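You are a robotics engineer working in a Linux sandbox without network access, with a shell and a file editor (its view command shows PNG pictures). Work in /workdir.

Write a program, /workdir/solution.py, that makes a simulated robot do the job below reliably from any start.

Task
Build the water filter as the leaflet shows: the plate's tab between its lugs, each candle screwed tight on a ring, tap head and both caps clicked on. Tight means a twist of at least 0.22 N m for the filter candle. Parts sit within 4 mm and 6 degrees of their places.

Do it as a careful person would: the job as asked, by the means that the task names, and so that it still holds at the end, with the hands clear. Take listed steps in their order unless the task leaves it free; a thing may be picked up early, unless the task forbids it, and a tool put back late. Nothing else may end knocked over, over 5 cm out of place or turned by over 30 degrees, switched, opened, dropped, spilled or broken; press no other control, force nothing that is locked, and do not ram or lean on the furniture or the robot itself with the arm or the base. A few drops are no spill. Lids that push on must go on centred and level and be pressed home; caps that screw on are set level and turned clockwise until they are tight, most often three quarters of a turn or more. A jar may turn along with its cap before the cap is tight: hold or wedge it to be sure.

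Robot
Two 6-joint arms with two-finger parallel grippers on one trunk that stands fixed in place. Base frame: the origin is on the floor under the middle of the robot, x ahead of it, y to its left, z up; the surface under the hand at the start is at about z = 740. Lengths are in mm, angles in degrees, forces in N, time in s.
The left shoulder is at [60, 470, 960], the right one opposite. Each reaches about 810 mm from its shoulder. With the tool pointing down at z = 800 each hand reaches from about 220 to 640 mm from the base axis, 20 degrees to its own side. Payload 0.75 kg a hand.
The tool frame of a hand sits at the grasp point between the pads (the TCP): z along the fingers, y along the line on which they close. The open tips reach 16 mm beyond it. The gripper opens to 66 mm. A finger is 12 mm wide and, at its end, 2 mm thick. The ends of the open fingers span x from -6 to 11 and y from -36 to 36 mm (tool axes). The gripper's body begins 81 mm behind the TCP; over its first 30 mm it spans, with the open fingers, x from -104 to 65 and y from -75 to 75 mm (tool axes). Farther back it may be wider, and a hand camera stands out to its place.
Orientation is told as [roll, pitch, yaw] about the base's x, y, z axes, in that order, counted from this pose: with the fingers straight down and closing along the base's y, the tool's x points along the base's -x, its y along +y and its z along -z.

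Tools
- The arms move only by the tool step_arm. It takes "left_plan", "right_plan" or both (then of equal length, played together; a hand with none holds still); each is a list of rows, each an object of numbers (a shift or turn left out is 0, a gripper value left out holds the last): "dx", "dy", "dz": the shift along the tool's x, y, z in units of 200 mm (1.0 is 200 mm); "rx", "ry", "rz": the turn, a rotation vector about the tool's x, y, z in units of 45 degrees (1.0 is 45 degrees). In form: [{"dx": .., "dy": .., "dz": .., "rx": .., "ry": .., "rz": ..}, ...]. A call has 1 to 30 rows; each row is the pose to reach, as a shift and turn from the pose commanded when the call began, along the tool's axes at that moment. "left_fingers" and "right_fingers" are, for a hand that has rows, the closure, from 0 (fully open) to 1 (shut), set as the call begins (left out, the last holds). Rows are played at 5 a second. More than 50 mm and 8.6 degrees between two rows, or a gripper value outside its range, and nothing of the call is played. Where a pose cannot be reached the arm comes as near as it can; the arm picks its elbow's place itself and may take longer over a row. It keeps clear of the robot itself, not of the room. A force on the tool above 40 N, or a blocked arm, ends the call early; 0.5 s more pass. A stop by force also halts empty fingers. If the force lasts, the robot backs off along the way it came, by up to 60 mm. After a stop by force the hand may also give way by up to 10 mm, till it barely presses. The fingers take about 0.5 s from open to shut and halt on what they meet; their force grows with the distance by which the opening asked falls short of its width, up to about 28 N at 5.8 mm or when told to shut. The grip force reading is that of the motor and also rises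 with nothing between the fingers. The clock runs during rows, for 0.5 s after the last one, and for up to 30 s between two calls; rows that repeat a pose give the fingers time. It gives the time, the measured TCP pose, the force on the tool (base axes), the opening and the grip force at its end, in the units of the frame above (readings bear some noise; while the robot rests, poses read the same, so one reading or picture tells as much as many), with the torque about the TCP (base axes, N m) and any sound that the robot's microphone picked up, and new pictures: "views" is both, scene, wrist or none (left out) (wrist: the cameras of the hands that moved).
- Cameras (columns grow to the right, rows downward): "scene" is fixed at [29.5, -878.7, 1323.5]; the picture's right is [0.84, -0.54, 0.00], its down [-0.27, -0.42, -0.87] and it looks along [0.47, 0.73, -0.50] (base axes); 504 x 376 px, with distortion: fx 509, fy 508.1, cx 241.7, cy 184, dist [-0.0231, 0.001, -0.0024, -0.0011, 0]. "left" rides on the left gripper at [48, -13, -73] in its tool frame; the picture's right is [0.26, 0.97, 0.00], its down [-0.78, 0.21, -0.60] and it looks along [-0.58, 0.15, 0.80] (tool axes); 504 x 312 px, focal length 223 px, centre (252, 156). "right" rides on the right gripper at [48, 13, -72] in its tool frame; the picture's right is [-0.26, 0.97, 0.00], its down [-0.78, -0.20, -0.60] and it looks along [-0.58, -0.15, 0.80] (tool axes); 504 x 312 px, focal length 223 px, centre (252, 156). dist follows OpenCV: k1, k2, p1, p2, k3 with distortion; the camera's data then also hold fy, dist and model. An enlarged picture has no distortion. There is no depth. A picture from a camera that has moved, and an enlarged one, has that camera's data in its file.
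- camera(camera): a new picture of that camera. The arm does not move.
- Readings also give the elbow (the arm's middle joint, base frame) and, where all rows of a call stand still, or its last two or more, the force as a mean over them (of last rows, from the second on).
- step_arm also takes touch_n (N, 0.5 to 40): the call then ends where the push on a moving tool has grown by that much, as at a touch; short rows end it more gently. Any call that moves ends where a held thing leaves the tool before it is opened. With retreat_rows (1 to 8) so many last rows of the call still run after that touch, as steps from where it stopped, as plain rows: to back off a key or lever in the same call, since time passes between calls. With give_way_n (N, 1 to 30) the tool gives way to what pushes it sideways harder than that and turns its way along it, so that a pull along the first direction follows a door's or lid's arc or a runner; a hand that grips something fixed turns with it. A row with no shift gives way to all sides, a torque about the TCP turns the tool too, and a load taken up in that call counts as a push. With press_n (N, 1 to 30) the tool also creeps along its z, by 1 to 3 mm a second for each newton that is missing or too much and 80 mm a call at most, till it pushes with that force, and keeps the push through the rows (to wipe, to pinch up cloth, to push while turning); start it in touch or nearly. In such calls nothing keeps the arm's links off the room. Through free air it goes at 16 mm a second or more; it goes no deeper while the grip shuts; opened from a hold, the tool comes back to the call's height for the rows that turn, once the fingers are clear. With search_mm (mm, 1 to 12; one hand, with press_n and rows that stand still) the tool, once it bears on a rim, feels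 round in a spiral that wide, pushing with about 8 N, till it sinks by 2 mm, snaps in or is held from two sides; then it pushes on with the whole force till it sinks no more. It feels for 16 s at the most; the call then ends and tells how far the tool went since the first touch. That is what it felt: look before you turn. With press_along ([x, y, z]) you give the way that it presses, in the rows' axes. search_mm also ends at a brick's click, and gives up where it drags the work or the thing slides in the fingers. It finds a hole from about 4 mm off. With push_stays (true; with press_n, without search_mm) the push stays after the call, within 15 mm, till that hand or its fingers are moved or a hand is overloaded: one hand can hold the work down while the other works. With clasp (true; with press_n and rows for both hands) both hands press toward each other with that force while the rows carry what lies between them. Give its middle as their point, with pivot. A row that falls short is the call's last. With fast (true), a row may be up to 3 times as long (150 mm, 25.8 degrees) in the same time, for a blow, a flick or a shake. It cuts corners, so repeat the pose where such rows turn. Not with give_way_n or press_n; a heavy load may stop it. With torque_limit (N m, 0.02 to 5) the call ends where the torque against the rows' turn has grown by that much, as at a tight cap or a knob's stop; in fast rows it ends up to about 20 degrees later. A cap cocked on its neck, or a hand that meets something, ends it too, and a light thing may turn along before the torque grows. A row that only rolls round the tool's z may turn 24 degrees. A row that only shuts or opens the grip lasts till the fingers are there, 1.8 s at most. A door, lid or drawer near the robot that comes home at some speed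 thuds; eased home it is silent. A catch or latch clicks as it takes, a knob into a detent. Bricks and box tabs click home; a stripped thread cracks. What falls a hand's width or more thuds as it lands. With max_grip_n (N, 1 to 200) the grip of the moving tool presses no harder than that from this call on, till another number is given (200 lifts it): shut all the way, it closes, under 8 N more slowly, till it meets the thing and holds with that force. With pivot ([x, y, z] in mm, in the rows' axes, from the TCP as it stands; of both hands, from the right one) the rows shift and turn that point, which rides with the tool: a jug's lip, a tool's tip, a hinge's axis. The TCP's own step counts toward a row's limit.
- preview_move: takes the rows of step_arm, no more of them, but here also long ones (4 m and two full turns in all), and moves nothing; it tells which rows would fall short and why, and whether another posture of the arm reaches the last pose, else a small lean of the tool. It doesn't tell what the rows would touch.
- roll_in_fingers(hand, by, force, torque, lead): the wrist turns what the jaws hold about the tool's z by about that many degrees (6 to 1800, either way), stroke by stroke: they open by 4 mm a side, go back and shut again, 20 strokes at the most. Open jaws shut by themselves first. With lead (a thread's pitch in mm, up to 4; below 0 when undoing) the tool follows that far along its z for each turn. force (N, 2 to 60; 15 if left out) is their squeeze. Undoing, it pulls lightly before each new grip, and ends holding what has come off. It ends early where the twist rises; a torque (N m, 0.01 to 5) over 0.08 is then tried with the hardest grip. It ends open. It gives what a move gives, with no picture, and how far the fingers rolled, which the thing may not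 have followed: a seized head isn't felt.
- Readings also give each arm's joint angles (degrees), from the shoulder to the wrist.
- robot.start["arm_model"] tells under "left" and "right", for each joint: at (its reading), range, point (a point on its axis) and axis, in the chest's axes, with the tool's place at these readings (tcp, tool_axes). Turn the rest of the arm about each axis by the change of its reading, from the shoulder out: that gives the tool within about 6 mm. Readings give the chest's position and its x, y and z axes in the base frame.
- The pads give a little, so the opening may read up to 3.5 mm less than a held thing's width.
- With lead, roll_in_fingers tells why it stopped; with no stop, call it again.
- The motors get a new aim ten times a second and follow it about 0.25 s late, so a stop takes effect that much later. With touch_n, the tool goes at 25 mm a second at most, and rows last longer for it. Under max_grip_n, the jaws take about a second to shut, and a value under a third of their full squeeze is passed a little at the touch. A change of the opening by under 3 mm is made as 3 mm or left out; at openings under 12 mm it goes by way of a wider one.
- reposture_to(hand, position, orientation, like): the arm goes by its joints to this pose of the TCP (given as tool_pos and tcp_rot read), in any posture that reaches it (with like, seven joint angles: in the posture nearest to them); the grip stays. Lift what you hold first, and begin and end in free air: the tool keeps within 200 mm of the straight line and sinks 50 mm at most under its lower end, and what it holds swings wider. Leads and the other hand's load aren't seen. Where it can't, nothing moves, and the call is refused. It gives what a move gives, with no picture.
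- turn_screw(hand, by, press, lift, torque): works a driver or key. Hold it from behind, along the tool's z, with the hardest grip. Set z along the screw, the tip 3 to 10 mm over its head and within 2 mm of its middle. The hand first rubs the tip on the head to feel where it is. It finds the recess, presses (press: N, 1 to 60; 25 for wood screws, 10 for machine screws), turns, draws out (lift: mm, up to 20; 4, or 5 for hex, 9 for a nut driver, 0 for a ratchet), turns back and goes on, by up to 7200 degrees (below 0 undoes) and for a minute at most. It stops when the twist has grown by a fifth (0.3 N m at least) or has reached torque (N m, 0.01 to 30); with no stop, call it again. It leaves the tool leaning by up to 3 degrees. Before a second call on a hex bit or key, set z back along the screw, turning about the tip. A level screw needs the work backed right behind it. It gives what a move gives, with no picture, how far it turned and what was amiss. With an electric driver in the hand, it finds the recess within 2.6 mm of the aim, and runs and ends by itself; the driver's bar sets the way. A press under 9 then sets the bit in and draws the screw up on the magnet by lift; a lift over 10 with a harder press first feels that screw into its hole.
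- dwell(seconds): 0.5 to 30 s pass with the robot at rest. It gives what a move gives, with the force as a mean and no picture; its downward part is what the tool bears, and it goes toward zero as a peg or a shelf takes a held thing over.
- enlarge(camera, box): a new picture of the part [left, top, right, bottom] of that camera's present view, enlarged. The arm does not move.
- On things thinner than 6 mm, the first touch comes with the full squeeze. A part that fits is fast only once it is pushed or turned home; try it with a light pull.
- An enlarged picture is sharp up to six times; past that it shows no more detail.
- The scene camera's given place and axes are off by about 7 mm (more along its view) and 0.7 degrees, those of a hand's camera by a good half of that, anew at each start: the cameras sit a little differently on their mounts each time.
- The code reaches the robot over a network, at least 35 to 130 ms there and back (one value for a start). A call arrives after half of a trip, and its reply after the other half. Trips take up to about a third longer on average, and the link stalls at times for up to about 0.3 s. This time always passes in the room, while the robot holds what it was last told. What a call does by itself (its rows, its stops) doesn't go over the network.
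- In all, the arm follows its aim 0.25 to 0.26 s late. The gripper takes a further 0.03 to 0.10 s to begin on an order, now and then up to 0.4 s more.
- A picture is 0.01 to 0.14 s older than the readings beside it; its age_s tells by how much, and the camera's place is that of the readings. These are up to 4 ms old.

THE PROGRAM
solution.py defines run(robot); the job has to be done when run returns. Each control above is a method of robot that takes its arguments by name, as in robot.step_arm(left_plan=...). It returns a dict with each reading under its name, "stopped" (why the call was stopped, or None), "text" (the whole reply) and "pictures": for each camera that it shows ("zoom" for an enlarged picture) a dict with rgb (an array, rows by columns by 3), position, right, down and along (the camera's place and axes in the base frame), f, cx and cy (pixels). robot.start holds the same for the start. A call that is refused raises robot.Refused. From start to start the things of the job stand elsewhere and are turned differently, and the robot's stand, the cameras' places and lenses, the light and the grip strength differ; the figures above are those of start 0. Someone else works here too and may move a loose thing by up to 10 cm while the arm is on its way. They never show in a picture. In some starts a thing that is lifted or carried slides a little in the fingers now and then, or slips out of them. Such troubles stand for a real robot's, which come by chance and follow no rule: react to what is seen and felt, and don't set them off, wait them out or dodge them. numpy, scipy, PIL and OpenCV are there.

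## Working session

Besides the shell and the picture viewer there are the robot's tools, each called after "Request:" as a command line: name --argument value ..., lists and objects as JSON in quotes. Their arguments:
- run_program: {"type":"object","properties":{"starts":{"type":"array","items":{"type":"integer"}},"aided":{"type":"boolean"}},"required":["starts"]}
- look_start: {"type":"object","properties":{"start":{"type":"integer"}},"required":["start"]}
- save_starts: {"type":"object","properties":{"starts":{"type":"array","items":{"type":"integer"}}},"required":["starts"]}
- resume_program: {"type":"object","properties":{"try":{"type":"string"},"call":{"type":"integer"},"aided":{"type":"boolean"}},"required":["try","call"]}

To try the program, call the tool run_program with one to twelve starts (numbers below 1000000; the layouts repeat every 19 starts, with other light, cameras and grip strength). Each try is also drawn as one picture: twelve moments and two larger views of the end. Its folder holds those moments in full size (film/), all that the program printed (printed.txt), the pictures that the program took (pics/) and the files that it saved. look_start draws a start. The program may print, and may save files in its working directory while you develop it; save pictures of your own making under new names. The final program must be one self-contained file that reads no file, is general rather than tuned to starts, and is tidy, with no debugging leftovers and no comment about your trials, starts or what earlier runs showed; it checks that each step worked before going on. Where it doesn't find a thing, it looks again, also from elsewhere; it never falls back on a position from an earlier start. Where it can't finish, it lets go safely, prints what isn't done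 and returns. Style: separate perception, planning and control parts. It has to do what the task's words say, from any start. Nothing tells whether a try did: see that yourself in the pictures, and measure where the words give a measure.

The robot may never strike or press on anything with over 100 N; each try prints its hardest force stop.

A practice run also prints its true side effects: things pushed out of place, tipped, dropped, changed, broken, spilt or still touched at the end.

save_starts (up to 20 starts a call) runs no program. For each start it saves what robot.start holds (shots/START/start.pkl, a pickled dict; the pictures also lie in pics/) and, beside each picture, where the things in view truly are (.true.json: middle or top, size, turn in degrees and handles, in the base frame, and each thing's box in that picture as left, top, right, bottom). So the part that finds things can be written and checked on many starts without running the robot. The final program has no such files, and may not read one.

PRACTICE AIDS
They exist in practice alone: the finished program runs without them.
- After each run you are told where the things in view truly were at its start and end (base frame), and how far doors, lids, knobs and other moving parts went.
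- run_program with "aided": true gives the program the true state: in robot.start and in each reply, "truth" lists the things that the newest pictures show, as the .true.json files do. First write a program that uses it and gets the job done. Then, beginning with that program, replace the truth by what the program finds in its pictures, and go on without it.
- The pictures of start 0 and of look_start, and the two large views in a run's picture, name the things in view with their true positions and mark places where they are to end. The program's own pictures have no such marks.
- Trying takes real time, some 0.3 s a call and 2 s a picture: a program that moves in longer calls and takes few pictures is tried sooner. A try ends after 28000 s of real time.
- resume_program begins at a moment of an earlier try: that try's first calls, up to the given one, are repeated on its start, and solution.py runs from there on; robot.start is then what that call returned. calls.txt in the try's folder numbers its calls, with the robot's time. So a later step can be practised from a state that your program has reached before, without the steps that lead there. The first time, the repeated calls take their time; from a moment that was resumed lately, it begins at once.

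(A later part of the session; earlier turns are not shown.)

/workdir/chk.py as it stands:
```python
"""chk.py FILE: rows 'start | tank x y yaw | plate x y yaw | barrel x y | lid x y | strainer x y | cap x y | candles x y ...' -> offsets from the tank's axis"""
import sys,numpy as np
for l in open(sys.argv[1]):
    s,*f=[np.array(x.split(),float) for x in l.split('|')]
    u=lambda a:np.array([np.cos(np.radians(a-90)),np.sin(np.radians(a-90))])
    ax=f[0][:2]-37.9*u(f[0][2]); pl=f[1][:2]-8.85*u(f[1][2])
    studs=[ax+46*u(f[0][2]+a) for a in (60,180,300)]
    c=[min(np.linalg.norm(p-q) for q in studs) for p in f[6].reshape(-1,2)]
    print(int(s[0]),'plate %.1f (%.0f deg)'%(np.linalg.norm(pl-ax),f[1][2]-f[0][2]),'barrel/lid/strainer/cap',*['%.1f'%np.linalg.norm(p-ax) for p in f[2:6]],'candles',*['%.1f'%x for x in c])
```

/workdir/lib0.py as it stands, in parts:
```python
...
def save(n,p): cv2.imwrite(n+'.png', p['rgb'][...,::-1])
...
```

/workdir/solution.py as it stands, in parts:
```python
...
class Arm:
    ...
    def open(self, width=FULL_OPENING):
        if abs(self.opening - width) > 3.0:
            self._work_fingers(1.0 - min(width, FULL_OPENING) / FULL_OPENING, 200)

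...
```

Request:
run_program --starts '[159,168,169,170,171,172,173,174,175,176,177,178]' --aided false

```text
start 159: the program ran to its end; ended at 2007 s after 1168 calls; force stops 0; side effects: none; picture: runs/077_start159/film.png
truly, at the start (base frame, mm): filter tank middle [587.0, 35.0, 848.0], turned -88.0 degrees; candle plate middle [618.0, 241.0, 780.0], turned -88.0 degrees; sealing ring middle [505.0, -84.0, 762.0], turned -88.0 degrees; sealing ring middle [508.0, -154.0, 762.0], turned -88.0 degrees; sealing ring middle [511.0, -224.0, 762.0], turned -88.0 degrees; filter barrel middle [644.0, -178.0, 819.0], turned -88.0 degrees; filter lid middle [462.0, 360.0, 766.0], turned -88.0 degrees; strainer cup middle [681.0, 495.0, 765.0], turned -177.0 degrees; filter candle middle [692.0, -305.0, 776.0], turned 57.0 degrees; filter candle middle [595.0, -335.0, 803.0], turned -88.0 degrees; filter candle middle [500.0, -339.0, 803.0], turned -88.0 degrees; dust cap middle [457.0, 205.0, 760.0], turned 118.0 degrees; tap head middle [442.0, 124.0, 766.0], turned -88.0 degrees; vent cap middle [457.0, -122.0, 761.0], turned 87.0 degrees; black work board middle [555.0, 33.0, 754.0], turned -88.0 degrees
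truly, at the end (base frame, mm): filter tank middle [445.0, -524.0, 836.0], turned -30.0 degrees; candle plate middle [460.0, -499.0, 944.0], turned -30.0 degrees; filter barrel middle [464.0, -491.0, 1000.0], turned -71.0 degrees; filter lid middle [464.0, -490.0, 1074.0], turned 167.0 degrees; strainer cup middle [463.0, -489.0, 1082.0], turned 90.0 degrees; filter candle middle [419.0, -491.0, 989.0], turned 122.0 degrees; filter candle middle [488.0, -451.0, 989.0], turned -95.0 degrees; dust cap middle [463.0, -489.0, 1101.0], turned 44.0 degrees; tap head middle [400.0, -601.0, 868.0], turned -103.0 degrees
The filter is built.

start 168: the program ran to its end; ended at 616 s after 285 calls; force stops 20, the hardest at 40 N; side effects: none; picture: runs/077_start168/film.png
truly, at the start (base frame, mm): filter tank middle [537.0, 83.0, 848.0], turned -92.0 degrees; candle plate middle [583.0, 287.0, 780.0], turned -92.0 degrees; sealing ring middle [447.0, -29.0, 762.0], turned -92.0 degrees; sealing ring middle [445.0, -99.0, 762.0], turned -92.0 degrees; sealing ring middle [442.0, -169.0, 762.0], turned -92.0 degrees; filter barrel middle [579.0, -133.0, 819.0], turned -92.0 degrees; filter lid middle [437.0, 417.0, 766.0], turned -92.0 degrees; strainer cup middle [632.0, 492.0, 773.0], turned -171.0 degrees; filter candle middle [613.0, -290.0, 803.0], turned -92.0 degrees; filter candle middle [504.0, -265.0, 776.0], turned 40.0 degrees; filter candle middle [424.0, -283.0, 803.0], turned -92.0 degrees; dust cap middle [382.0, 271.0, 760.0], turned -101.0 degrees; tap head middle [399.0, 183.0, 766.0], turned -92.0 degrees; vent cap middle [388.0, -45.0, 761.0], turned 134.0 degrees; black work board middle [506.0, 84.0, 754.0], turned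 -92.0 degrees
truly, at the end (base frame, mm): filter tank middle [463.0, -53.0, 864.0], turned -132.0 degrees; candle plate middle [583.0, 287.0, 780.0], turned -92.0 degrees; sealing ring middle [442.0, -169.0, 762.0], turned -92.0 degrees; filter barrel middle [444.0, -859.0, 807.0], turned 117.0 degrees; filter lid middle [437.0, 417.0, 766.0], turned -92.0 degrees; strainer cup middle [632.0, 492.0, 773.0], turned -171.0 degrees; filter candle middle [250.0, -902.0, 791.0], turned 168.0 degrees; filter candle middle [276.0, -692.0, 791.0], turned -60.0 degrees; filter candle middle [424.0, -283.0, 803.0], turned -92.0 degrees; dust cap middle [382.0, 271.0, 760.0], turned -101.0 degrees; tap head middle [399.0, 183.0, 766.0], turned -92.0 degrees; vent cap middle [388.0, -45.0, 761.0], turned 134.0 degrees
While placing the tank: the tank is stuck.
While placing the tank: the left arm stopped: stopped in row 2 (left hand): the force on the tool passed its limit at 40 N (the readings are from after the stop); the commanded pose is now the measured one.
While placing the tank: the left arm stopped: stopped in row 2 (left hand): the force on the tool passed its limit at 40 N (the readings are from after the stop); the commanded pose is now the measured one.
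While placing the tank: the left arm stopped: stopped in row 2 (left hand): the force on the tool passed its limit at 40 N (the readings are from after the stop); the commanded pose is now the measured one.
While placing the tank: the left arm stopped: stopped in row 2 (left hand): the force on the tool passed its limit at 40 N (the readings are from after the stop); the commanded pose is now the measured one.
While placing the tank: the left arm stopped: stopped in row 3 (left hand): the force on the tool passed its limit at 40 N (the readings are from after the stop); the commanded pose is now the measured one.
While placing the tank: the left arm stopped: stopped in row 3 (left hand): the force on the tool passed its limit at 40 N (the readings are from after the stop); the commanded pose is now the measured one.
While placing the tank: the left arm stopped: stopped in row 3 (left hand): the force on the tool passed its limit at 40 N (the readings are from after the stop); the commanded pose is now the measured one.
Not done: placing the tank, fitting the tap head, fitting the plate, fitting the vent cap, fitting the ring, fitting the ring, fitting the ring, fitting the candle, fitting the candle, fitting the candle, fitting the barrel, fitting the lid, fitting the strainer, fitting the dust cap.

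start 169: the program ran to its end; ended at 2031 s after 1154 calls; force stops 0; side effects: none; picture: runs/077_start169/film.png
truly, at the start (base frame, mm): filter tank middle [475.0, 39.0, 848.0], turned -88.0 degrees; candle plate middle [506.0, 245.0, 780.0], turned -88.0 degrees; sealing ring middle [394.0, -80.0, 762.0], turned -88.0 degrees; sealing ring middle [397.0, -150.0, 762.0], turned -88.0 degrees; sealing ring middle [400.0, -220.0, 762.0], turned -88.0 degrees; filter barrel middle [584.0, -168.0, 819.0], turned -21.0 degrees; filter lid middle [350.0, 364.0, 766.0], turned -88.0 degrees; strainer cup middle [591.0, 457.0, 773.0], turned 74.0 degrees; filter candle middle [579.0, -327.0, 803.0], turned -88.0 degrees; filter candle middle [481.0, -350.0, 776.0], turned -21.0 degrees; filter candle middle [389.0, -335.0, 803.0], turned -88.0 degrees; dust cap middle [321.0, 217.0, 760.0], turned -88.0 degrees; tap head middle [330.0, 128.0, 766.0], turned -88.0 degrees; vent cap middle [325.0, -118.0, 761.0], turned -88.0 degrees; black work board middle [444.0, 37.0, 754.0], turned -88.0 degrees
truly, at the end (base frame, mm): filter tank middle [398.0, -542.0, 836.0], turned -156.0 degrees; candle plate middle [411.0, -569.0, 944.0], turned -155.0 degrees; filter barrel middle [414.0, -576.0, 1000.0], turned 14.0 degrees; filter lid middle [413.0, -576.0, 1074.0], turned 151.0 degrees; strainer cup middle [413.0, -576.0, 1082.0], turned -57.0 degrees; filter candle middle [368.0, -572.0, 989.0], turned -174.0 degrees; filter candle middle [433.0, -619.0, 989.0], turned -166.0 degrees; filter candle middle [441.0, -539.0, 989.0], turned -116.0 degrees; dust cap middle [413.0, -576.0, 1101.0], turned 151.0 degrees; tap head middle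 [362.0, -459.0, 868.0], turned 161.0 degrees; vent cap middle [414.0, -577.0, 971.0], turned -152.0 degrees
While fitting the barrel: the barrel is not where it was.
The filter is built.

start 170: the program ran to its end; ended at 2106 s after 1236 calls; force stops 0; side effects: none; picture: runs/077_start170/film.png
truly, at the start (base frame, mm): filter tank middle [531.0, 52.0, 848.0], turned -93.0 degrees; candle plate middle [580.0, 255.0, 780.0], turned -93.0 degrees; sealing ring middle [439.0, -58.0, 762.0], turned -93.0 degrees; sealing ring middle [435.0, -128.0, 762.0], turned -93.0 degrees; sealing ring middle [432.0, -198.0, 762.0], turned -93.0 degrees; filter barrel middle [569.0, -165.0, 819.0], turned -93.0 degrees; filter lid middle [435.0, 387.0, 766.0], turned -93.0 degrees; strainer cup middle [584.0, 451.0, 773.0], turned 51.0 degrees; filter candle middle [620.0, -322.0, 776.0], turned -74.0 degrees; filter candle middle [530.0, -301.0, 776.0], turned 38.0 degrees; filter candle middle [411.0, -312.0, 803.0], turned -93.0 degrees; dust cap middle [393.0, 244.0, 760.0], turned -93.0 degrees; tap head middle [394.0, 154.0, 766.0], turned -93.0 degrees; vent cap middle [367.0, -90.0, 761.0], turned -93.0 degrees; black work board middle [499.0, 54.0, 754.0], turned -93.0 degrees
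truly, at the end (base frame, mm): filter tank middle [406.0, -526.0, 836.0], turned -165.0 degrees; candle plate middle [414.0, -555.0, 944.0], turned -165.0 degrees; filter barrel middle [416.0, -563.0, 1000.0], turned -16.0 degrees; filter lid middle [415.0, -563.0, 1074.0], turned 150.0 degrees; strainer cup middle [417.0, -563.0, 1082.0], turned -67.0 degrees; filter candle middle [428.0, -608.0, 989.0], turned 20.0 degrees; filter candle middle [372.0, -552.0, 989.0], turned -55.0 degrees; filter candle middle [448.0, -531.0, 989.0], turned -145.0 degrees; dust cap middle [417.0, -563.0, 1101.0], turned 150.0 degrees; tap head middle [383.0, -439.0, 868.0], turned 147.0 degrees; vent cap middle [416.0, -563.0, 971.0], turned -152.0 degrees
While placing the tank: the candle is not where it was.
The filter is built.

start 171: the program ran to its end; ended at 2484 s after 1464 calls; force stops 0; side effects: none; picture: runs/077_start171/film.png
truly, at the start (base frame, mm): filter tank middle [483.0, -94.0, 848.0], turned -88.0 degrees; candle plate middle [514.0, 113.0, 780.0], turned -88.0 degrees; sealing ring middle [401.0, -212.0, 762.0], turned -88.0 degrees; sealing ring middle [403.0, -282.0, 762.0], turned -88.0 degrees; sealing ring middle [406.0, -352.0, 762.0], turned -88.0 degrees; filter barrel middle [571.0, -299.0, 819.0], turned -92.0 degrees; filter lid middle [359.0, 232.0, 766.0], turned -88.0 degrees; strainer cup middle [581.0, 346.0, 768.0], turned 53.0 degrees; filter candle middle [589.0, -439.0, 776.0], turned 11.0 degrees; filter candle middle [505.0, -441.0, 776.0], turned -34.0 degrees; filter candle middle [400.0, -433.0, 776.0], turned 108.0 degrees; dust cap middle [320.0, 97.0, 760.0], turned -13.0 degrees; tap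 head middle [338.0, -4.0, 766.0], turned -88.0 degrees; vent cap middle [351.0, -246.0, 761.0], turned -16.0 degrees; black work board middle [451.0, -95.0, 754.0], turned -88.0 degrees
truly, at the end (base frame, mm): filter tank middle [376.0, -658.0, 836.0], turned -55.0 degrees; candle plate middle [402.0, -642.0, 944.0], turned -56.0 degrees; filter barrel middle [409.0, -636.0, 1000.0], turned -112.0 degrees; filter lid middle [408.0, -636.0, 1074.0], turned 75.0 degrees; strainer cup middle [408.0, -634.0, 1082.0], turned -138.0 degrees; filter candle middle [368.0, -617.0, 989.0], turned 15.0 degrees; filter candle middle [412.0, -683.0, 989.0], turned -20.0 degrees; filter candle middle [447.0, -611.0, 989.0], turned 76.0 degrees; dust cap middle [408.0, -634.0, 1101.0], turned -104.0 degrees; tap head middle [303.0, -709.0, 868.0], turned -112.0 degrees; vent cap middle [409.0, -637.0, 971.0], turned -73.0 degrees
While finding the parts: the plate is not to be found.
While fitting the barrel: the barrel does not sit right.
While fitting the strainer: the strainer is askew between the fingers.
The filter is built.

start 172: the program ran to its end; ended at 2027 s after 1164 calls; force stops 0; side effects: none; picture: runs/077_start172/film.png
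truly, at the start (base frame, mm): filter tank middle [515.0, -38.0, 848.0], turned -89.0 degrees; candle plate middle [551.0, 168.0, 780.0], turned -89.0 degrees; sealing ring middle [430.0, -154.0, 762.0], turned -89.0 degrees; sealing ring middle [431.0, -224.0, 762.0], turned -89.0 degrees; sealing ring middle [432.0, -294.0, 762.0], turned -89.0 degrees; filter barrel middle [567.0, -252.0, 819.0], turned -89.0 degrees; filter lid middle [398.0, 290.0, 766.0], turned -89.0 degrees; strainer cup middle [608.0, 327.0, 773.0], turned 147.0 degrees; filter candle middle [609.0, -406.0, 803.0], turned -89.0 degrees; filter candle middle [530.0, -389.0, 776.0], turned 82.0 degrees; filter candle middle [424.0, -402.0, 776.0], turned 118.0 degrees; dust cap middle [361.0, 155.0, 760.0], turned -99.0 degrees; tap head middle [372.0, 55.0, 766.0], turned -89.0 degrees; vent cap middle [361.0, -190.0, 761.0], turned -89.0 degrees; black work board middle [483.0, -38.0, 754.0], turned -89.0 degrees
truly, at the end (base frame, mm): filter tank middle [369.0, -618.0, 837.0], turned -161.0 degrees; candle plate middle [378.0, -646.0, 944.0], turned -162.0 degrees; filter barrel middle [381.0, -654.0, 1000.0], turned -95.0 degrees; filter lid middle [380.0, -654.0, 1074.0], turned 95.0 degrees; strainer cup middle [380.0, -654.0, 1082.0], turned 46.0 degrees; filter candle middle [412.0, -620.0, 989.0], turned -78.0 degrees; filter candle middle [336.0, -645.0, 989.0], turned 26.0 degrees; dust cap middle [380.0, -654.0, 1101.0], turned -171.0 degrees; tap head middle [339.0, -534.0, 868.0], turned 157.0 degrees; vent cap middle [381.0, -655.0, 971.0], turned -159.0 degrees
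The filter is built.

start 173: the program ran to its end; ended at 2324 s after 1339 calls; force stops 0; side effects: none; picture: runs/077_start173/film.png
truly, at the start (base frame, mm): filter tank middle [585.0, 96.0, 848.0], turned -89.0 degrees; candle plate middle [620.0, 302.0, 780.0], turned -89.0 degrees; sealing ring middle [502.0, -21.0, 762.0], turned -89.0 degrees; sealing ring middle [503.0, -91.0, 762.0], turned -89.0 degrees; sealing ring middle [505.0, -161.0, 762.0], turned -89.0 degrees; filter barrel middle [678.0, -117.0, 819.0], turned 40.0 degrees; filter lid middle [475.0, 521.0, 765.0], turned 71.0 degrees; strainer cup middle [658.0, 491.0, 773.0], turned -22.0 degrees; filter candle middle [699.0, -288.0, 776.0], turned -162.0 degrees; filter candle middle [588.0, -274.0, 803.0], turned -89.0 degrees; filter candle middle [493.0, -276.0, 803.0], turned -89.0 degrees; dust cap middle [434.0, 277.0, 760.0], turned -89.0 degrees; tap head middle [442.0, 188.0, 766.0], turned -89.0 degrees; vent cap middle [459.0, -68.0, 761.0], turned 30.0 degrees; black work board middle [554.0, 95.0, 754.0], turned -89.0 degrees
truly, at the end (base frame, mm): filter tank middle [447.0, -482.0, 836.0], turned 161.0 degrees; candle plate middle [437.0, -510.0, 944.0], turned 162.0 degrees; filter barrel middle [433.0, -519.0, 1000.0], turned 155.0 degrees; filter lid middle [433.0, -518.0, 1074.0], turned -132.0 degrees; strainer cup middle [433.0, -518.0, 1082.0], turned -134.0 degrees; filter candle middle [404.0, -484.0, 989.0], turned -116.0 degrees; filter candle middle [479.0, -509.0, 989.0], turned -132.0 degrees; filter candle middle [420.0, -562.0, 989.0], turned -77.0 degrees; dust cap middle [433.0, -518.0, 1101.0], turned -162.0 degrees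; tap head middle [476.0, -398.0, 868.0], turned 103.0 degrees
While placing the tank: the candle is not where it was.
While placing the tank: the tank is not where it was.
While fitting the candle: the candle has slid between the fingers.
The filter is built.

start 174: the program ran to its end; ended at 2149 s after 1245 calls; force stops 0; side effects: none; picture: runs/077_start174/film.png
truly, at the start (base frame, mm): filter tank middle [468.0, 66.0, 848.0], turned -92.0 degrees; candle plate middle [514.0, 270.0, 780.0], turned -92.0 degrees; sealing ring middle [378.0, -46.0, 762.0], turned -92.0 degrees; sealing ring middle [376.0, -116.0, 762.0], turned -92.0 degrees; sealing ring middle [374.0, -186.0, 762.0], turned -92.0 degrees; filter barrel middle [571.0, -178.0, 819.0], turned -5.0 degrees; filter lid middle [344.0, 485.0, 765.0], turned 175.0 degrees; strainer cup middle [558.0, 459.0, 773.0], turned 24.0 degrees; filter candle middle [546.0, -306.0, 803.0], turned -92.0 degrees; filter candle middle [451.0, -304.0, 803.0], turned -92.0 degrees; filter candle middle [371.0, -322.0, 776.0], turned -115.0 degrees; dust cap middle [327.0, 255.0, 760.0], turned -92.0 degrees; tap head middle [329.0, 165.0, 766.0], turned -92.0 degrees; vent cap middle [307.0, -79.0, 761.0], turned -92.0 degrees; black work board middle [437.0, 67.0, 754.0], turned -92.0 degrees
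truly, at the end (base frame, mm): filter tank middle [411.0, -512.0, 836.0], turned -151.0 degrees; candle plate middle [426.0, -540.0, 944.0], turned -151.0 degrees; filter barrel middle [429.0, -546.0, 1000.0], turned 31.0 degrees; filter lid middle [428.0, -545.0, 1074.0], turned -67.0 degrees; strainer cup middle [429.0, -545.0, 1082.0], turned -113.0 degrees; filter candle middle [453.0, -508.0, 989.0], turned -109.0 degrees; filter candle middle [384.0, -547.0, 989.0], turned -80.0 degrees; filter candle middle [453.0, -587.0, 989.0], turned 36.0 degrees; dust cap middle [429.0, -545.0, 1101.0], turned 174.0 degrees; tap head middle [367.0, -433.0, 868.0], turned 136.0 degrees; vent cap middle [430.0, -547.0, 971.0], turned -167.0 degrees
While placing the tank: the right arm stopped: stopped in row 6 (right hand): the held thing left the tool; the commanded pose is now the measured one.
The filter is built.

start 175: the program ran to its end; ended at 2014 s after 1170 calls; force stops 0; side effects: none; picture: runs/077_start175/film.png
truly, at the start (base frame, mm): filter tank middle [568.0, -44.0, 848.0], turned -89.0 degrees; candle plate middle [605.0, 162.0, 780.0], turned -89.0 degrees; sealing ring middle [482.0, -160.0, 762.0], turned -89.0 degrees; sealing ring middle [483.0, -230.0, 762.0], turned -89.0 degrees; sealing ring middle [484.0, -300.0, 762.0], turned -89.0 degrees; filter barrel middle [606.0, -247.0, 819.0], turned 88.0 degrees; filter lid middle [484.0, 356.0, 766.0], turned -91.0 degrees; strainer cup middle [651.0, 355.0, 773.0], turned -50.0 degrees; filter candle middle [660.0, -413.0, 803.0], turned -89.0 degrees; filter candle middle [570.0, -392.0, 776.0], turned -162.0 degrees; filter candle middle [470.0, -415.0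, 803.0], turned -89.0 degrees; dust cap middle [438.0, 158.0, 760.0], turned -72.0 degrees; tap head middle [425.0, 50.0, 766.0], turned -89.0 degrees; vent cap middle [413.0, -195.0, 761.0], turned -89.0 degrees; black work board middle [536.0, -44.0, 754.0], turned -89.0 degrees
truly, at the end (base frame, mm): filter tank middle [438.0, -611.0, 836.0], turned 143.0 degrees; candle plate middle [420.0, -636.0, 944.0], turned 143.0 degrees; filter barrel middle [415.0, -641.0, 1000.0], turned 27.0 degrees; filter lid middle [414.0, -641.0, 1074.0], turned 64.0 degrees; strainer cup middle [414.0, -641.0, 1082.0], turned -170.0 degrees; filter candle middle [397.0, -600.0, 989.0], turned -75.0 degrees; filter candle middle [387.0, -679.0, 989.0], turned -61.0 degrees; dust cap middle [414.0, -641.0, 1101.0], turned 114.0 degrees; tap head middle [492.0, -540.0, 868.0], turned 98.0 degrees
The filter is built.

start 176: the program ran to its end; ended at 1977 s after 1174 calls; force stops 0; side effects: none; picture: runs/077_start176/film.png
truly, at the start (base frame, mm): filter tank middle [521.0, -23.0, 848.0], turned -90.0 degrees; candle plate middle [560.0, 182.0, 780.0], turned -90.0 degrees; sealing ring middle [435.0, -139.0, 762.0], turned -90.0 degrees; sealing ring middle [436.0, -209.0, 762.0], turned -90.0 degrees; sealing ring middle [436.0, -279.0, 762.0], turned -90.0 degrees; filter barrel middle [571.0, -238.0, 819.0], turned -90.0 degrees; filter lid middle [445.0, 384.0, 766.0], turned 12.0 degrees; strainer cup middle [612.0, 336.0, 773.0], turned 158.0 degrees; filter candle middle [611.0, -393.0, 803.0], turned -90.0 degrees; filter candle middle [516.0, -393.0, 803.0], turned -90.0 degrees; filter candle middle [421.0, -394.0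, 803.0], turned -90.0 degrees; dust cap middle [374.0, 161.0, 760.0], turned -90.0 degrees; tap head middle [379.0, 71.0, 766.0], turned -90.0 degrees; vent cap middle [365.0, -174.0, 761.0], turned -90.0 degrees; black work board middle [490.0, -24.0, 754.0], turned -90.0 degrees
truly, at the end (base frame, mm): filter tank middle [410.0, -600.0, 836.0], turned 169.0 degrees; candle plate middle [405.0, -629.0, 944.0], turned 168.0 degrees; filter barrel middle [402.0, -637.0, 1000.0], turned 116.0 degrees; filter lid middle [402.0, -637.0, 1074.0], turned -125.0 degrees; strainer cup middle [402.0, -637.0, 1082.0], turned 55.0 degrees; filter candle middle [394.0, -683.0, 989.0], turned 162.0 degrees; filter candle middle [369.0, -607.0, 989.0], turned -141.0 degrees; filter candle middle [447.0, -623.0, 989.0], turned -125.0 degrees; dust cap middle [402.0, -637.0, 1101.0], turned 149.0 degrees; tap head middle [428.0, -512.0, 868.0], turned 126.0 degrees; vent cap middle [403.0, -638.0, 971.0], turned -55.0 degrees
While fitting the barrel: the right arm stopped: stopped in row 8 (right hand): the held thing left the tool; the commanded pose is now the measured one.
The filter is built.

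start 177: the program ran to its end; ended at 2009 s after 1154 calls; force stops 0; side effects: none; picture: runs/077_start177/film.png
truly, at the start (base frame, mm): filter tank middle [511.0, 59.0, 848.0], turned 87.0 degrees; candle plate middle [531.0, 260.0, 780.0], turned -93.0 degrees; sealing ring middle [390.0, -54.0, 762.0], turned -93.0 degrees; sealing ring middle [387.0, -124.0, 762.0], turned -93.0 degrees; sealing ring middle [384.0, -194.0, 762.0], turned -93.0 degrees; filter barrel middle [520.0, -160.0, 819.0], turned -93.0 degrees; filter lid middle [386.0, 392.0, 766.0], turned -93.0 degrees; strainer cup middle [528.0, 423.0, 773.0], turned -175.0 degrees; filter candle middle [553.0, -317.0, 803.0], turned -93.0 degrees; filter candle middle [465.0, -303.0, 776.0], turned -45.0 degrees; filter candle middle [363.0, -308.0, 803.0], turned -93.0 degrees; dust cap middle [344.0, 249.0, 760.0], turned -93.0 degrees; tap head middle [345.0, 158.0, 766.0], turned -93.0 degrees; vent cap middle [348.0, -73.0, 761.0], turned -92.0 degrees; black work board middle [450.0, 58.0, 754.0], turned -93.0 degrees
truly, at the end (base frame, mm): filter tank middle [438.0, -515.0, 836.0], turned 26.0 degrees; candle plate middle [426.0, -488.0, 944.0], turned 26.0 degrees; filter barrel middle [421.0, -480.0, 1000.0], turned -27.0 degrees; filter lid middle [420.0, -480.0, 1074.0], turned 164.0 degrees; strainer cup middle [419.0, -480.0, 1082.0], turned 80.0 degrees; filter candle middle [402.0, -438.0, 989.0], turned -165.0 degrees; filter candle middle [396.0, -518.0, 989.0], turned 48.0 degrees; filter candle middle [468.0, -483.0, 989.0], turned -163.0 degrees; dust cap middle [419.0, -480.0, 1101.0], turned -167.0 degrees
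The filter is built.

start 178: the program ran to its end; ended at 2332 s after 1438 calls; force stops 0; side effects: none; picture: runs/077_start178/film.png
truly, at the start (base frame, mm): filter tank middle [587.0, 35.0, 848.0], turned -88.0 degrees; candle plate middle [618.0, 241.0, 780.0], turned -88.0 degrees; sealing ring middle [505.0, -84.0, 762.0], turned -88.0 degrees; sealing ring middle [508.0, -154.0, 762.0], turned -88.0 degrees; sealing ring middle [511.0, -224.0, 762.0], turned -88.0 degrees; filter barrel middle [644.0, -178.0, 819.0], turned -88.0 degrees; filter lid middle [462.0, 360.0, 766.0], turned -88.0 degrees; strainer cup middle [681.0, 495.0, 765.0], turned -177.0 degrees; filter candle middle [692.0, -305.0, 776.0], turned 57.0 degrees; filter candle middle [595.0, -335.0, 803.0], turned -88.0 degrees; filter candle middle [500.0, -339.0, 803.0], turned -88.0 degrees; dust cap middle [458.0, 204.0, 760.0], turned 118.0 degrees; tap head middle [442.0, 124.0, 766.0], turned -88.0 degrees; vent cap middle [457.0, -122.0, 761.0], turned 86.0 degrees; black work board middle [555.0, 33.0, 754.0], turned -88.0 degrees
truly, at the end (base frame, mm): filter tank middle [442.0, -535.0, 836.0], turned -29.0 degrees; candle plate middle [458.0, -509.0, 944.0], turned -30.0 degrees; filter barrel middle [460.0, -502.0, 1000.0], turned -56.0 degrees; filter lid middle [458.0, -501.0, 1074.0], turned 169.0 degrees; strainer cup middle [458.0, -501.0, 1082.0], turned 91.0 degrees; filter candle middle [416.0, -502.0, 989.0], turned 141.0 degrees; filter candle middle [485.0, -541.0, 989.0], turned -125.0 degrees; filter candle middle [485.0, -461.0, 989.0], turned -96.0 degrees; dust cap middle [458.0, -501.0, 1101.0], turned 48.0 degrees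; tap head middle [398.0, -613.0, 868.0], turned -102.0 degrees; vent cap middle [462.0, -501.0, 971.0], turned 16.0 degrees
While fitting the lid: the left arm stopped: stopped in row 6 (left hand): the held thing left the tool; the commanded pose is now the measured one.
The filter is built.
```

```bash
cd /workdir && cmp solution.py built_0006.py && cmp solution.py runs/077_start178/solution.py && echo "solution.py is the tested version"; cat > r077.txt <<'E'
159|445 -524 -30|460 -499 -30|464 -491|464 -490|463 -489|463 -489|419 -491 488 -451
169|398 -542 -156|411 -569 -155|414 -576|413 -576|413 -576|413 -576|368 -572 433 -619 441 -539
170|406 -526 -165|414 -555 -165|416 -563|415 -563|417 -563|417 -563|428 -608 372 -552 448 -531
171|376 -658 -55|402 -642 -56|409 -636|408 -636|408 -634|408 -634|368 -617 412 -683 447 -611
172|369 -618 -161|378 -646 -162|381 -654|380 -654|380 -654|380 -654|412 -620 336 -645
173|447 -482 161|437 -510 162|433 -519|433 -518|433 -518|433 -518|404 -484 479 -509 420 -562
174|411 -512 -151|426 -540 -151|429 -546|428 -545|429 -545|429 -545|453 -508 384 -547 453 -587
175|438 -611 143|420 -636 143|415 -641|414 -641|414 -641|414 -641|397 -600 387 -679
176|410 -600 169|405 -629 168|402 -637|402 -637|402 -637|402 -637|394 -683 369 -607 447 -623
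177|438 -515 26|426 -488 26|421 -480|420 -480|419 -480|419 -480|402 -438 396 -518 468 -483
178|442 -535 -29|458 -509 -30|460 -502|458 -501|458 -501|458 -501|416 -502 485 -541 485 -461
E
python3 chk.py r077.txt; tail -75 runs/077_start168/calls.txt | awk '{printf "%s:%s:%s ", $1,$2,substr($4,1,4)}'; echo; ls runs/077_start168/pics | grep png | tail -30 | tr '\n' ' '
```

```text
solution.py is the tested version
159 plate 0.5 (0 deg) barrel/lid/strainer/cap 0.2 1.2 2.4 2.4 candles 1.1 1.1
169 plate 1.4 (1 deg) barrel/lid/strainer/cap 0.9 0.7 0.7 0.7 candles 0.4 0.9 0.7
170 plate 1.1 (0 deg) barrel/lid/strainer/cap 0.4 0.9 1.3 1.3 candles 1.0 1.4 1.0
171 plate 2.4 (-1 deg) barrel/lid/strainer/cap 2.0 1.0 2.5 2.5 candles 2.7 1.3 2.5
172 plate 0.8 (-1 deg) barrel/lid/strainer/cap 0.4 1.3 1.3 1.3 candles 1.0 0.2
173 plate 0.7 (1 deg) barrel/lid/strainer/cap 2.0 1.7 1.7 1.7 candles 1.0 0.8 0.7
174 plate 2.7 (0 deg) barrel/lid/strainer/cap 0.9 1.4 0.4 0.4 candles 2.3 2.7 2.1
175 plate 1.9 (0 deg) barrel/lid/strainer/cap 0.3 1.2 1.2 1.2 candles 1.1 1.1
176 plate 0.6 (-1 deg) barrel/lid/strainer/cap 0.8 0.8 0.8 0.8 candles 0.6 0.9 1.1
177 plate 1.2 (0 deg) barrel/lid/strainer/cap 1.0 1.7 2.6 2.6 candles 1.8 1.1 1.4
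178 plate 2.1 (-1 deg) barrel/lid/strainer/cap 0.4 2.5 2.5 2.5 candles 1.7 1.0 2.4
211:498.6:step 212:499.6:step 213:500.6:step 214:501.6:step 215:502.6:step 216:503.6:step 217:504.8:step 218:507.0:step 219:510.7:step 220:514.3:step 221:514.4:enla 222:514.6:came 223:518.9:step 224:519.0:enla 225:520.5:step 226:520.6:enla 227:521.7:step 228:521.8:enla 229:524.3:step 230:525.3:step 231:526.3:step 232:527.5:step 233:529.7:step 234:529.7:came 235:536.8:step 236:537.6:step 237:537.7:came 238:540.1:step 239:541.1:step 240:542.1:step 241:543.1:step 242:544.1:step 243:545.1:step 244:546.1:step 245:547.1:step 246:548.1:step 247:550.1:step 248:552.3:step 249:559.7:step 250:563.5:step 251:563.6:enla 252:566.4:step 253:567.6:step 254:570.2:step 255:571.4:step 256:573.4:step 257:573.5:came 258:575.8:step 259:575.8:came 260:578.7:step 261:580.4:step 262:581.7:step 263:583.7:step 264:585.0:step 265:586.5:step 266:587.5:step 267:588.5:step 268:589.6:step 269:591.8:step 270:593.1:step 271:595.0:step 272:596.0:step 273:597.8:step 274:598.9:step 275:600.6:step 276:601.7:step 277:603.2:step 278:604.3:step 279:605.3:step 280:606.3:step 281:607.3:step 282:608.3:step 283:609.5:step 284:610.4:repo 285:615.5:step 
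172_zoom.png 173_right.png 176_zoom.png 178_zoom.png 179_zoom.png 184_right.png 187_right.png 200_zoom.png 201_right.png 204_zoom.png 206_zoom.png 207_zoom.png 213_zoom.png 215_zoom.png 228_zoom.png 229_right.png 232_zoom.png 234_zoom.png 236_zoom.png 242_right.png 260_zoom.png 261_right.png 263_zoom.png 265_zoom.png 268_zoom.png 274_right.png 277_right.png 292_zoom.png 298_left.png 300_left.png 
```

View /workdir/runs/077_start168/film.png

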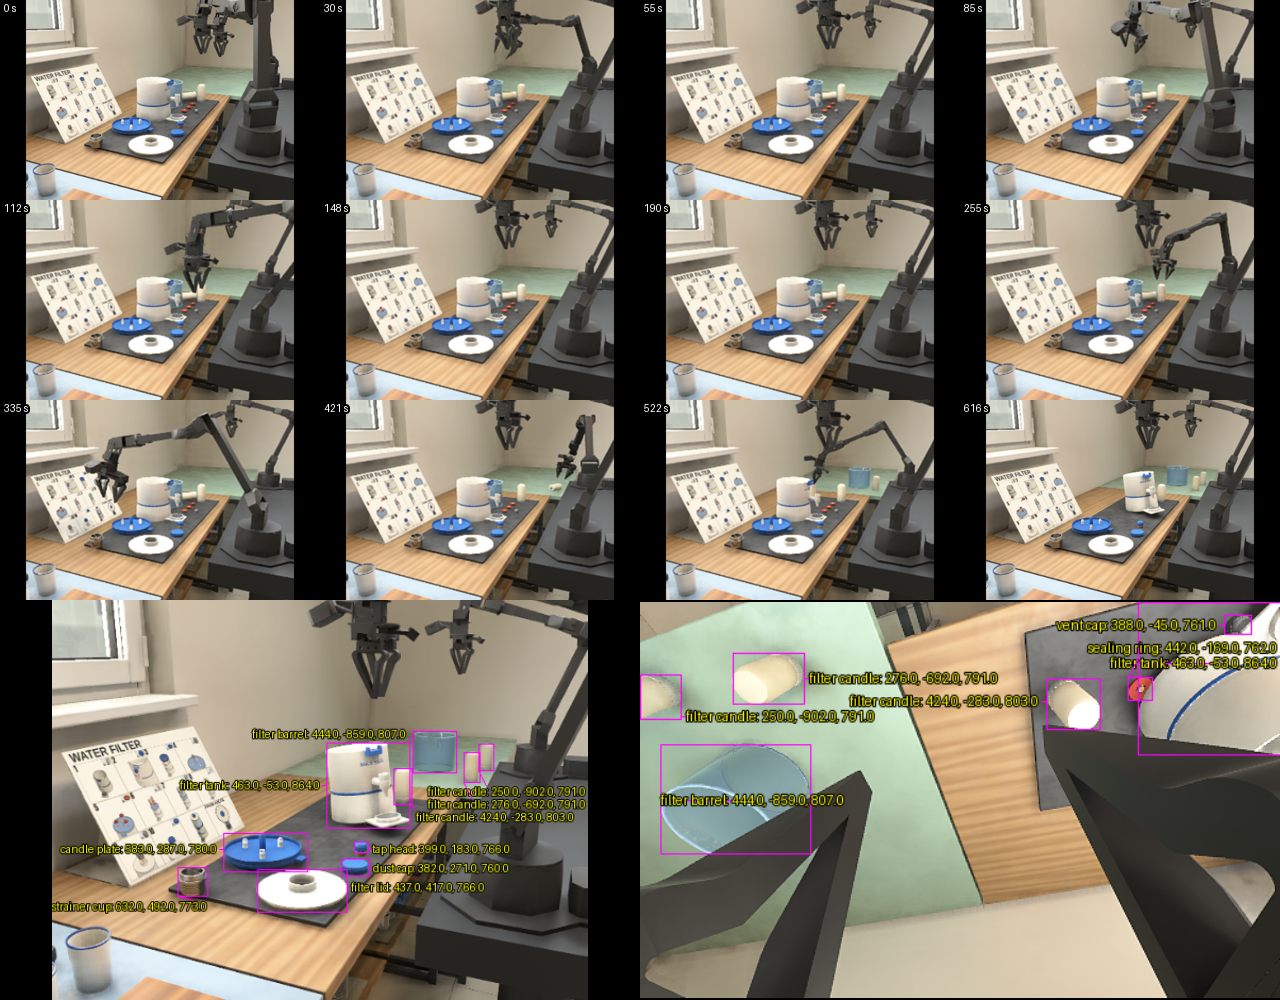

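```bash
cd /workdir && python3 - <<'E'
from PIL import Image, ImageDraw
import glob,os
ps=['runs/077_start168/pics/%s.png'%n for n in ('274_right','277_right','292_zoom','298_left','300_left')]
ps+=sorted(glob.glob('runs/077_start177/film/*.png'))[-4:]
W,H=504,340
im=Image.new('RGB',(W*3,H*3))
for k,p in enumerate(ps):
    t=Image.open(p).convert('RGB'); t.thumbnail((W,H)); ImageDraw.Draw(t).text((3,3),p[9:],fill=(255,255,0)); im.paste(t,(k%3*W,k//3*H))
im.save('m168.png')
E
grep -n -i "start [0-9]\|trial\|debug\|imwrite\|truth\|pickle\|np.load" solution.py; wc -l solution.py
```

```text
3018 solution.py
```

View /workdir/m168.png

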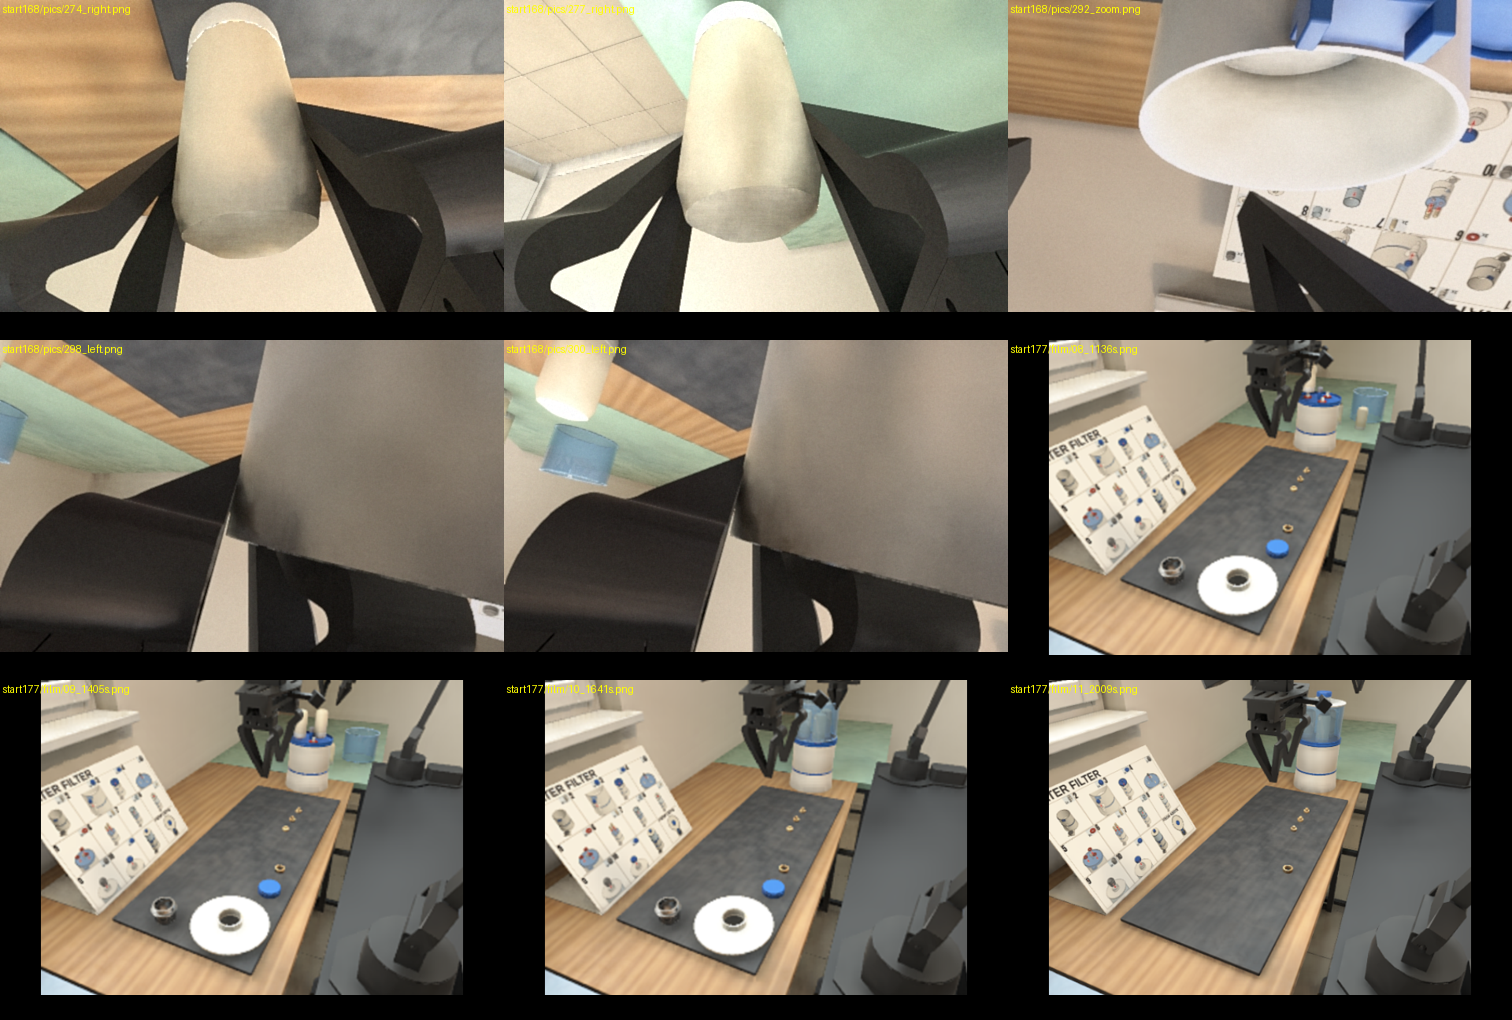

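View /workdir/runs/077_start177/film.png

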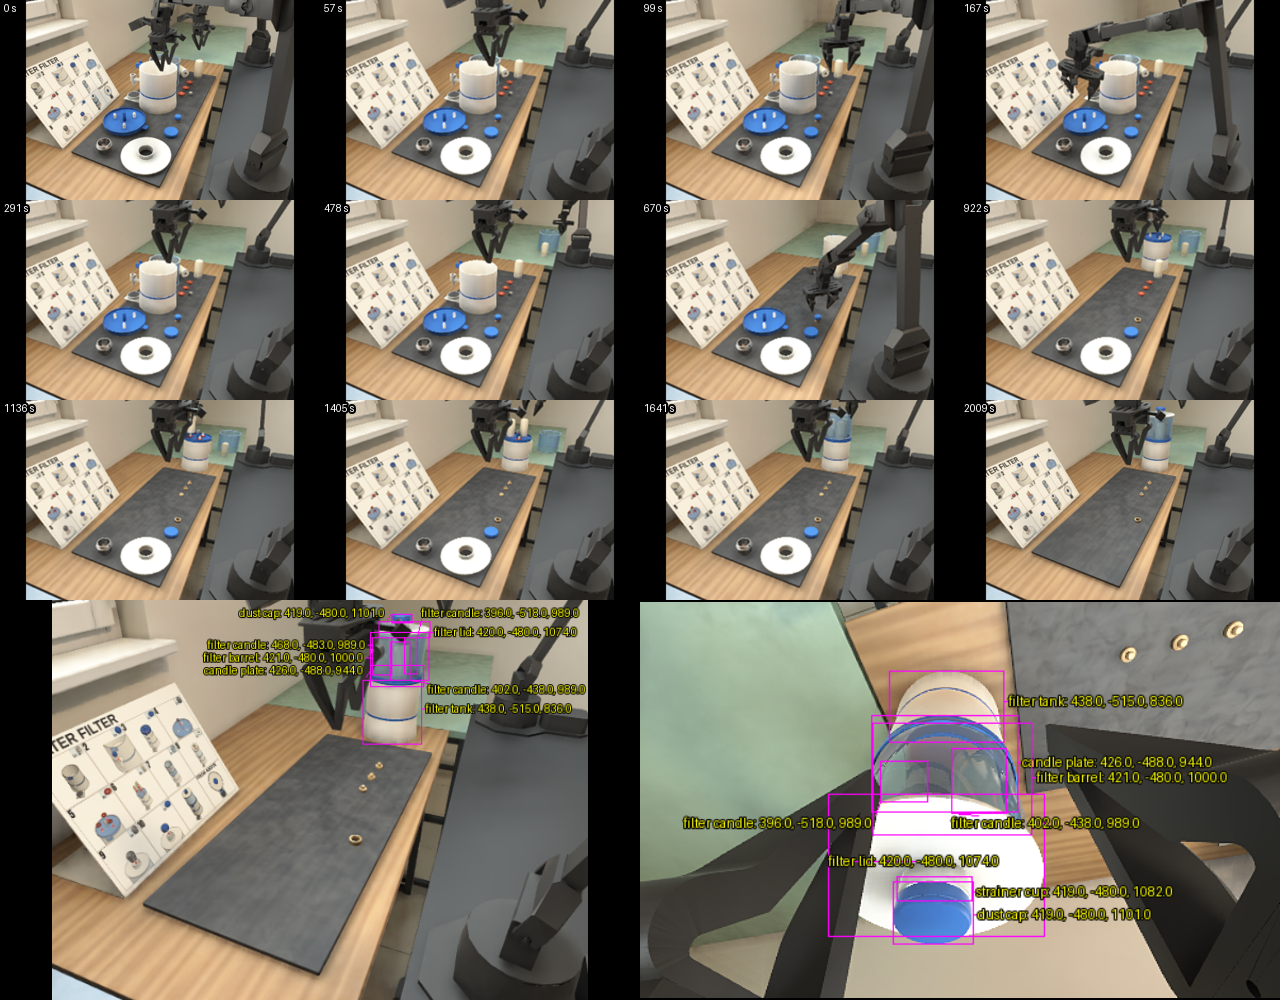

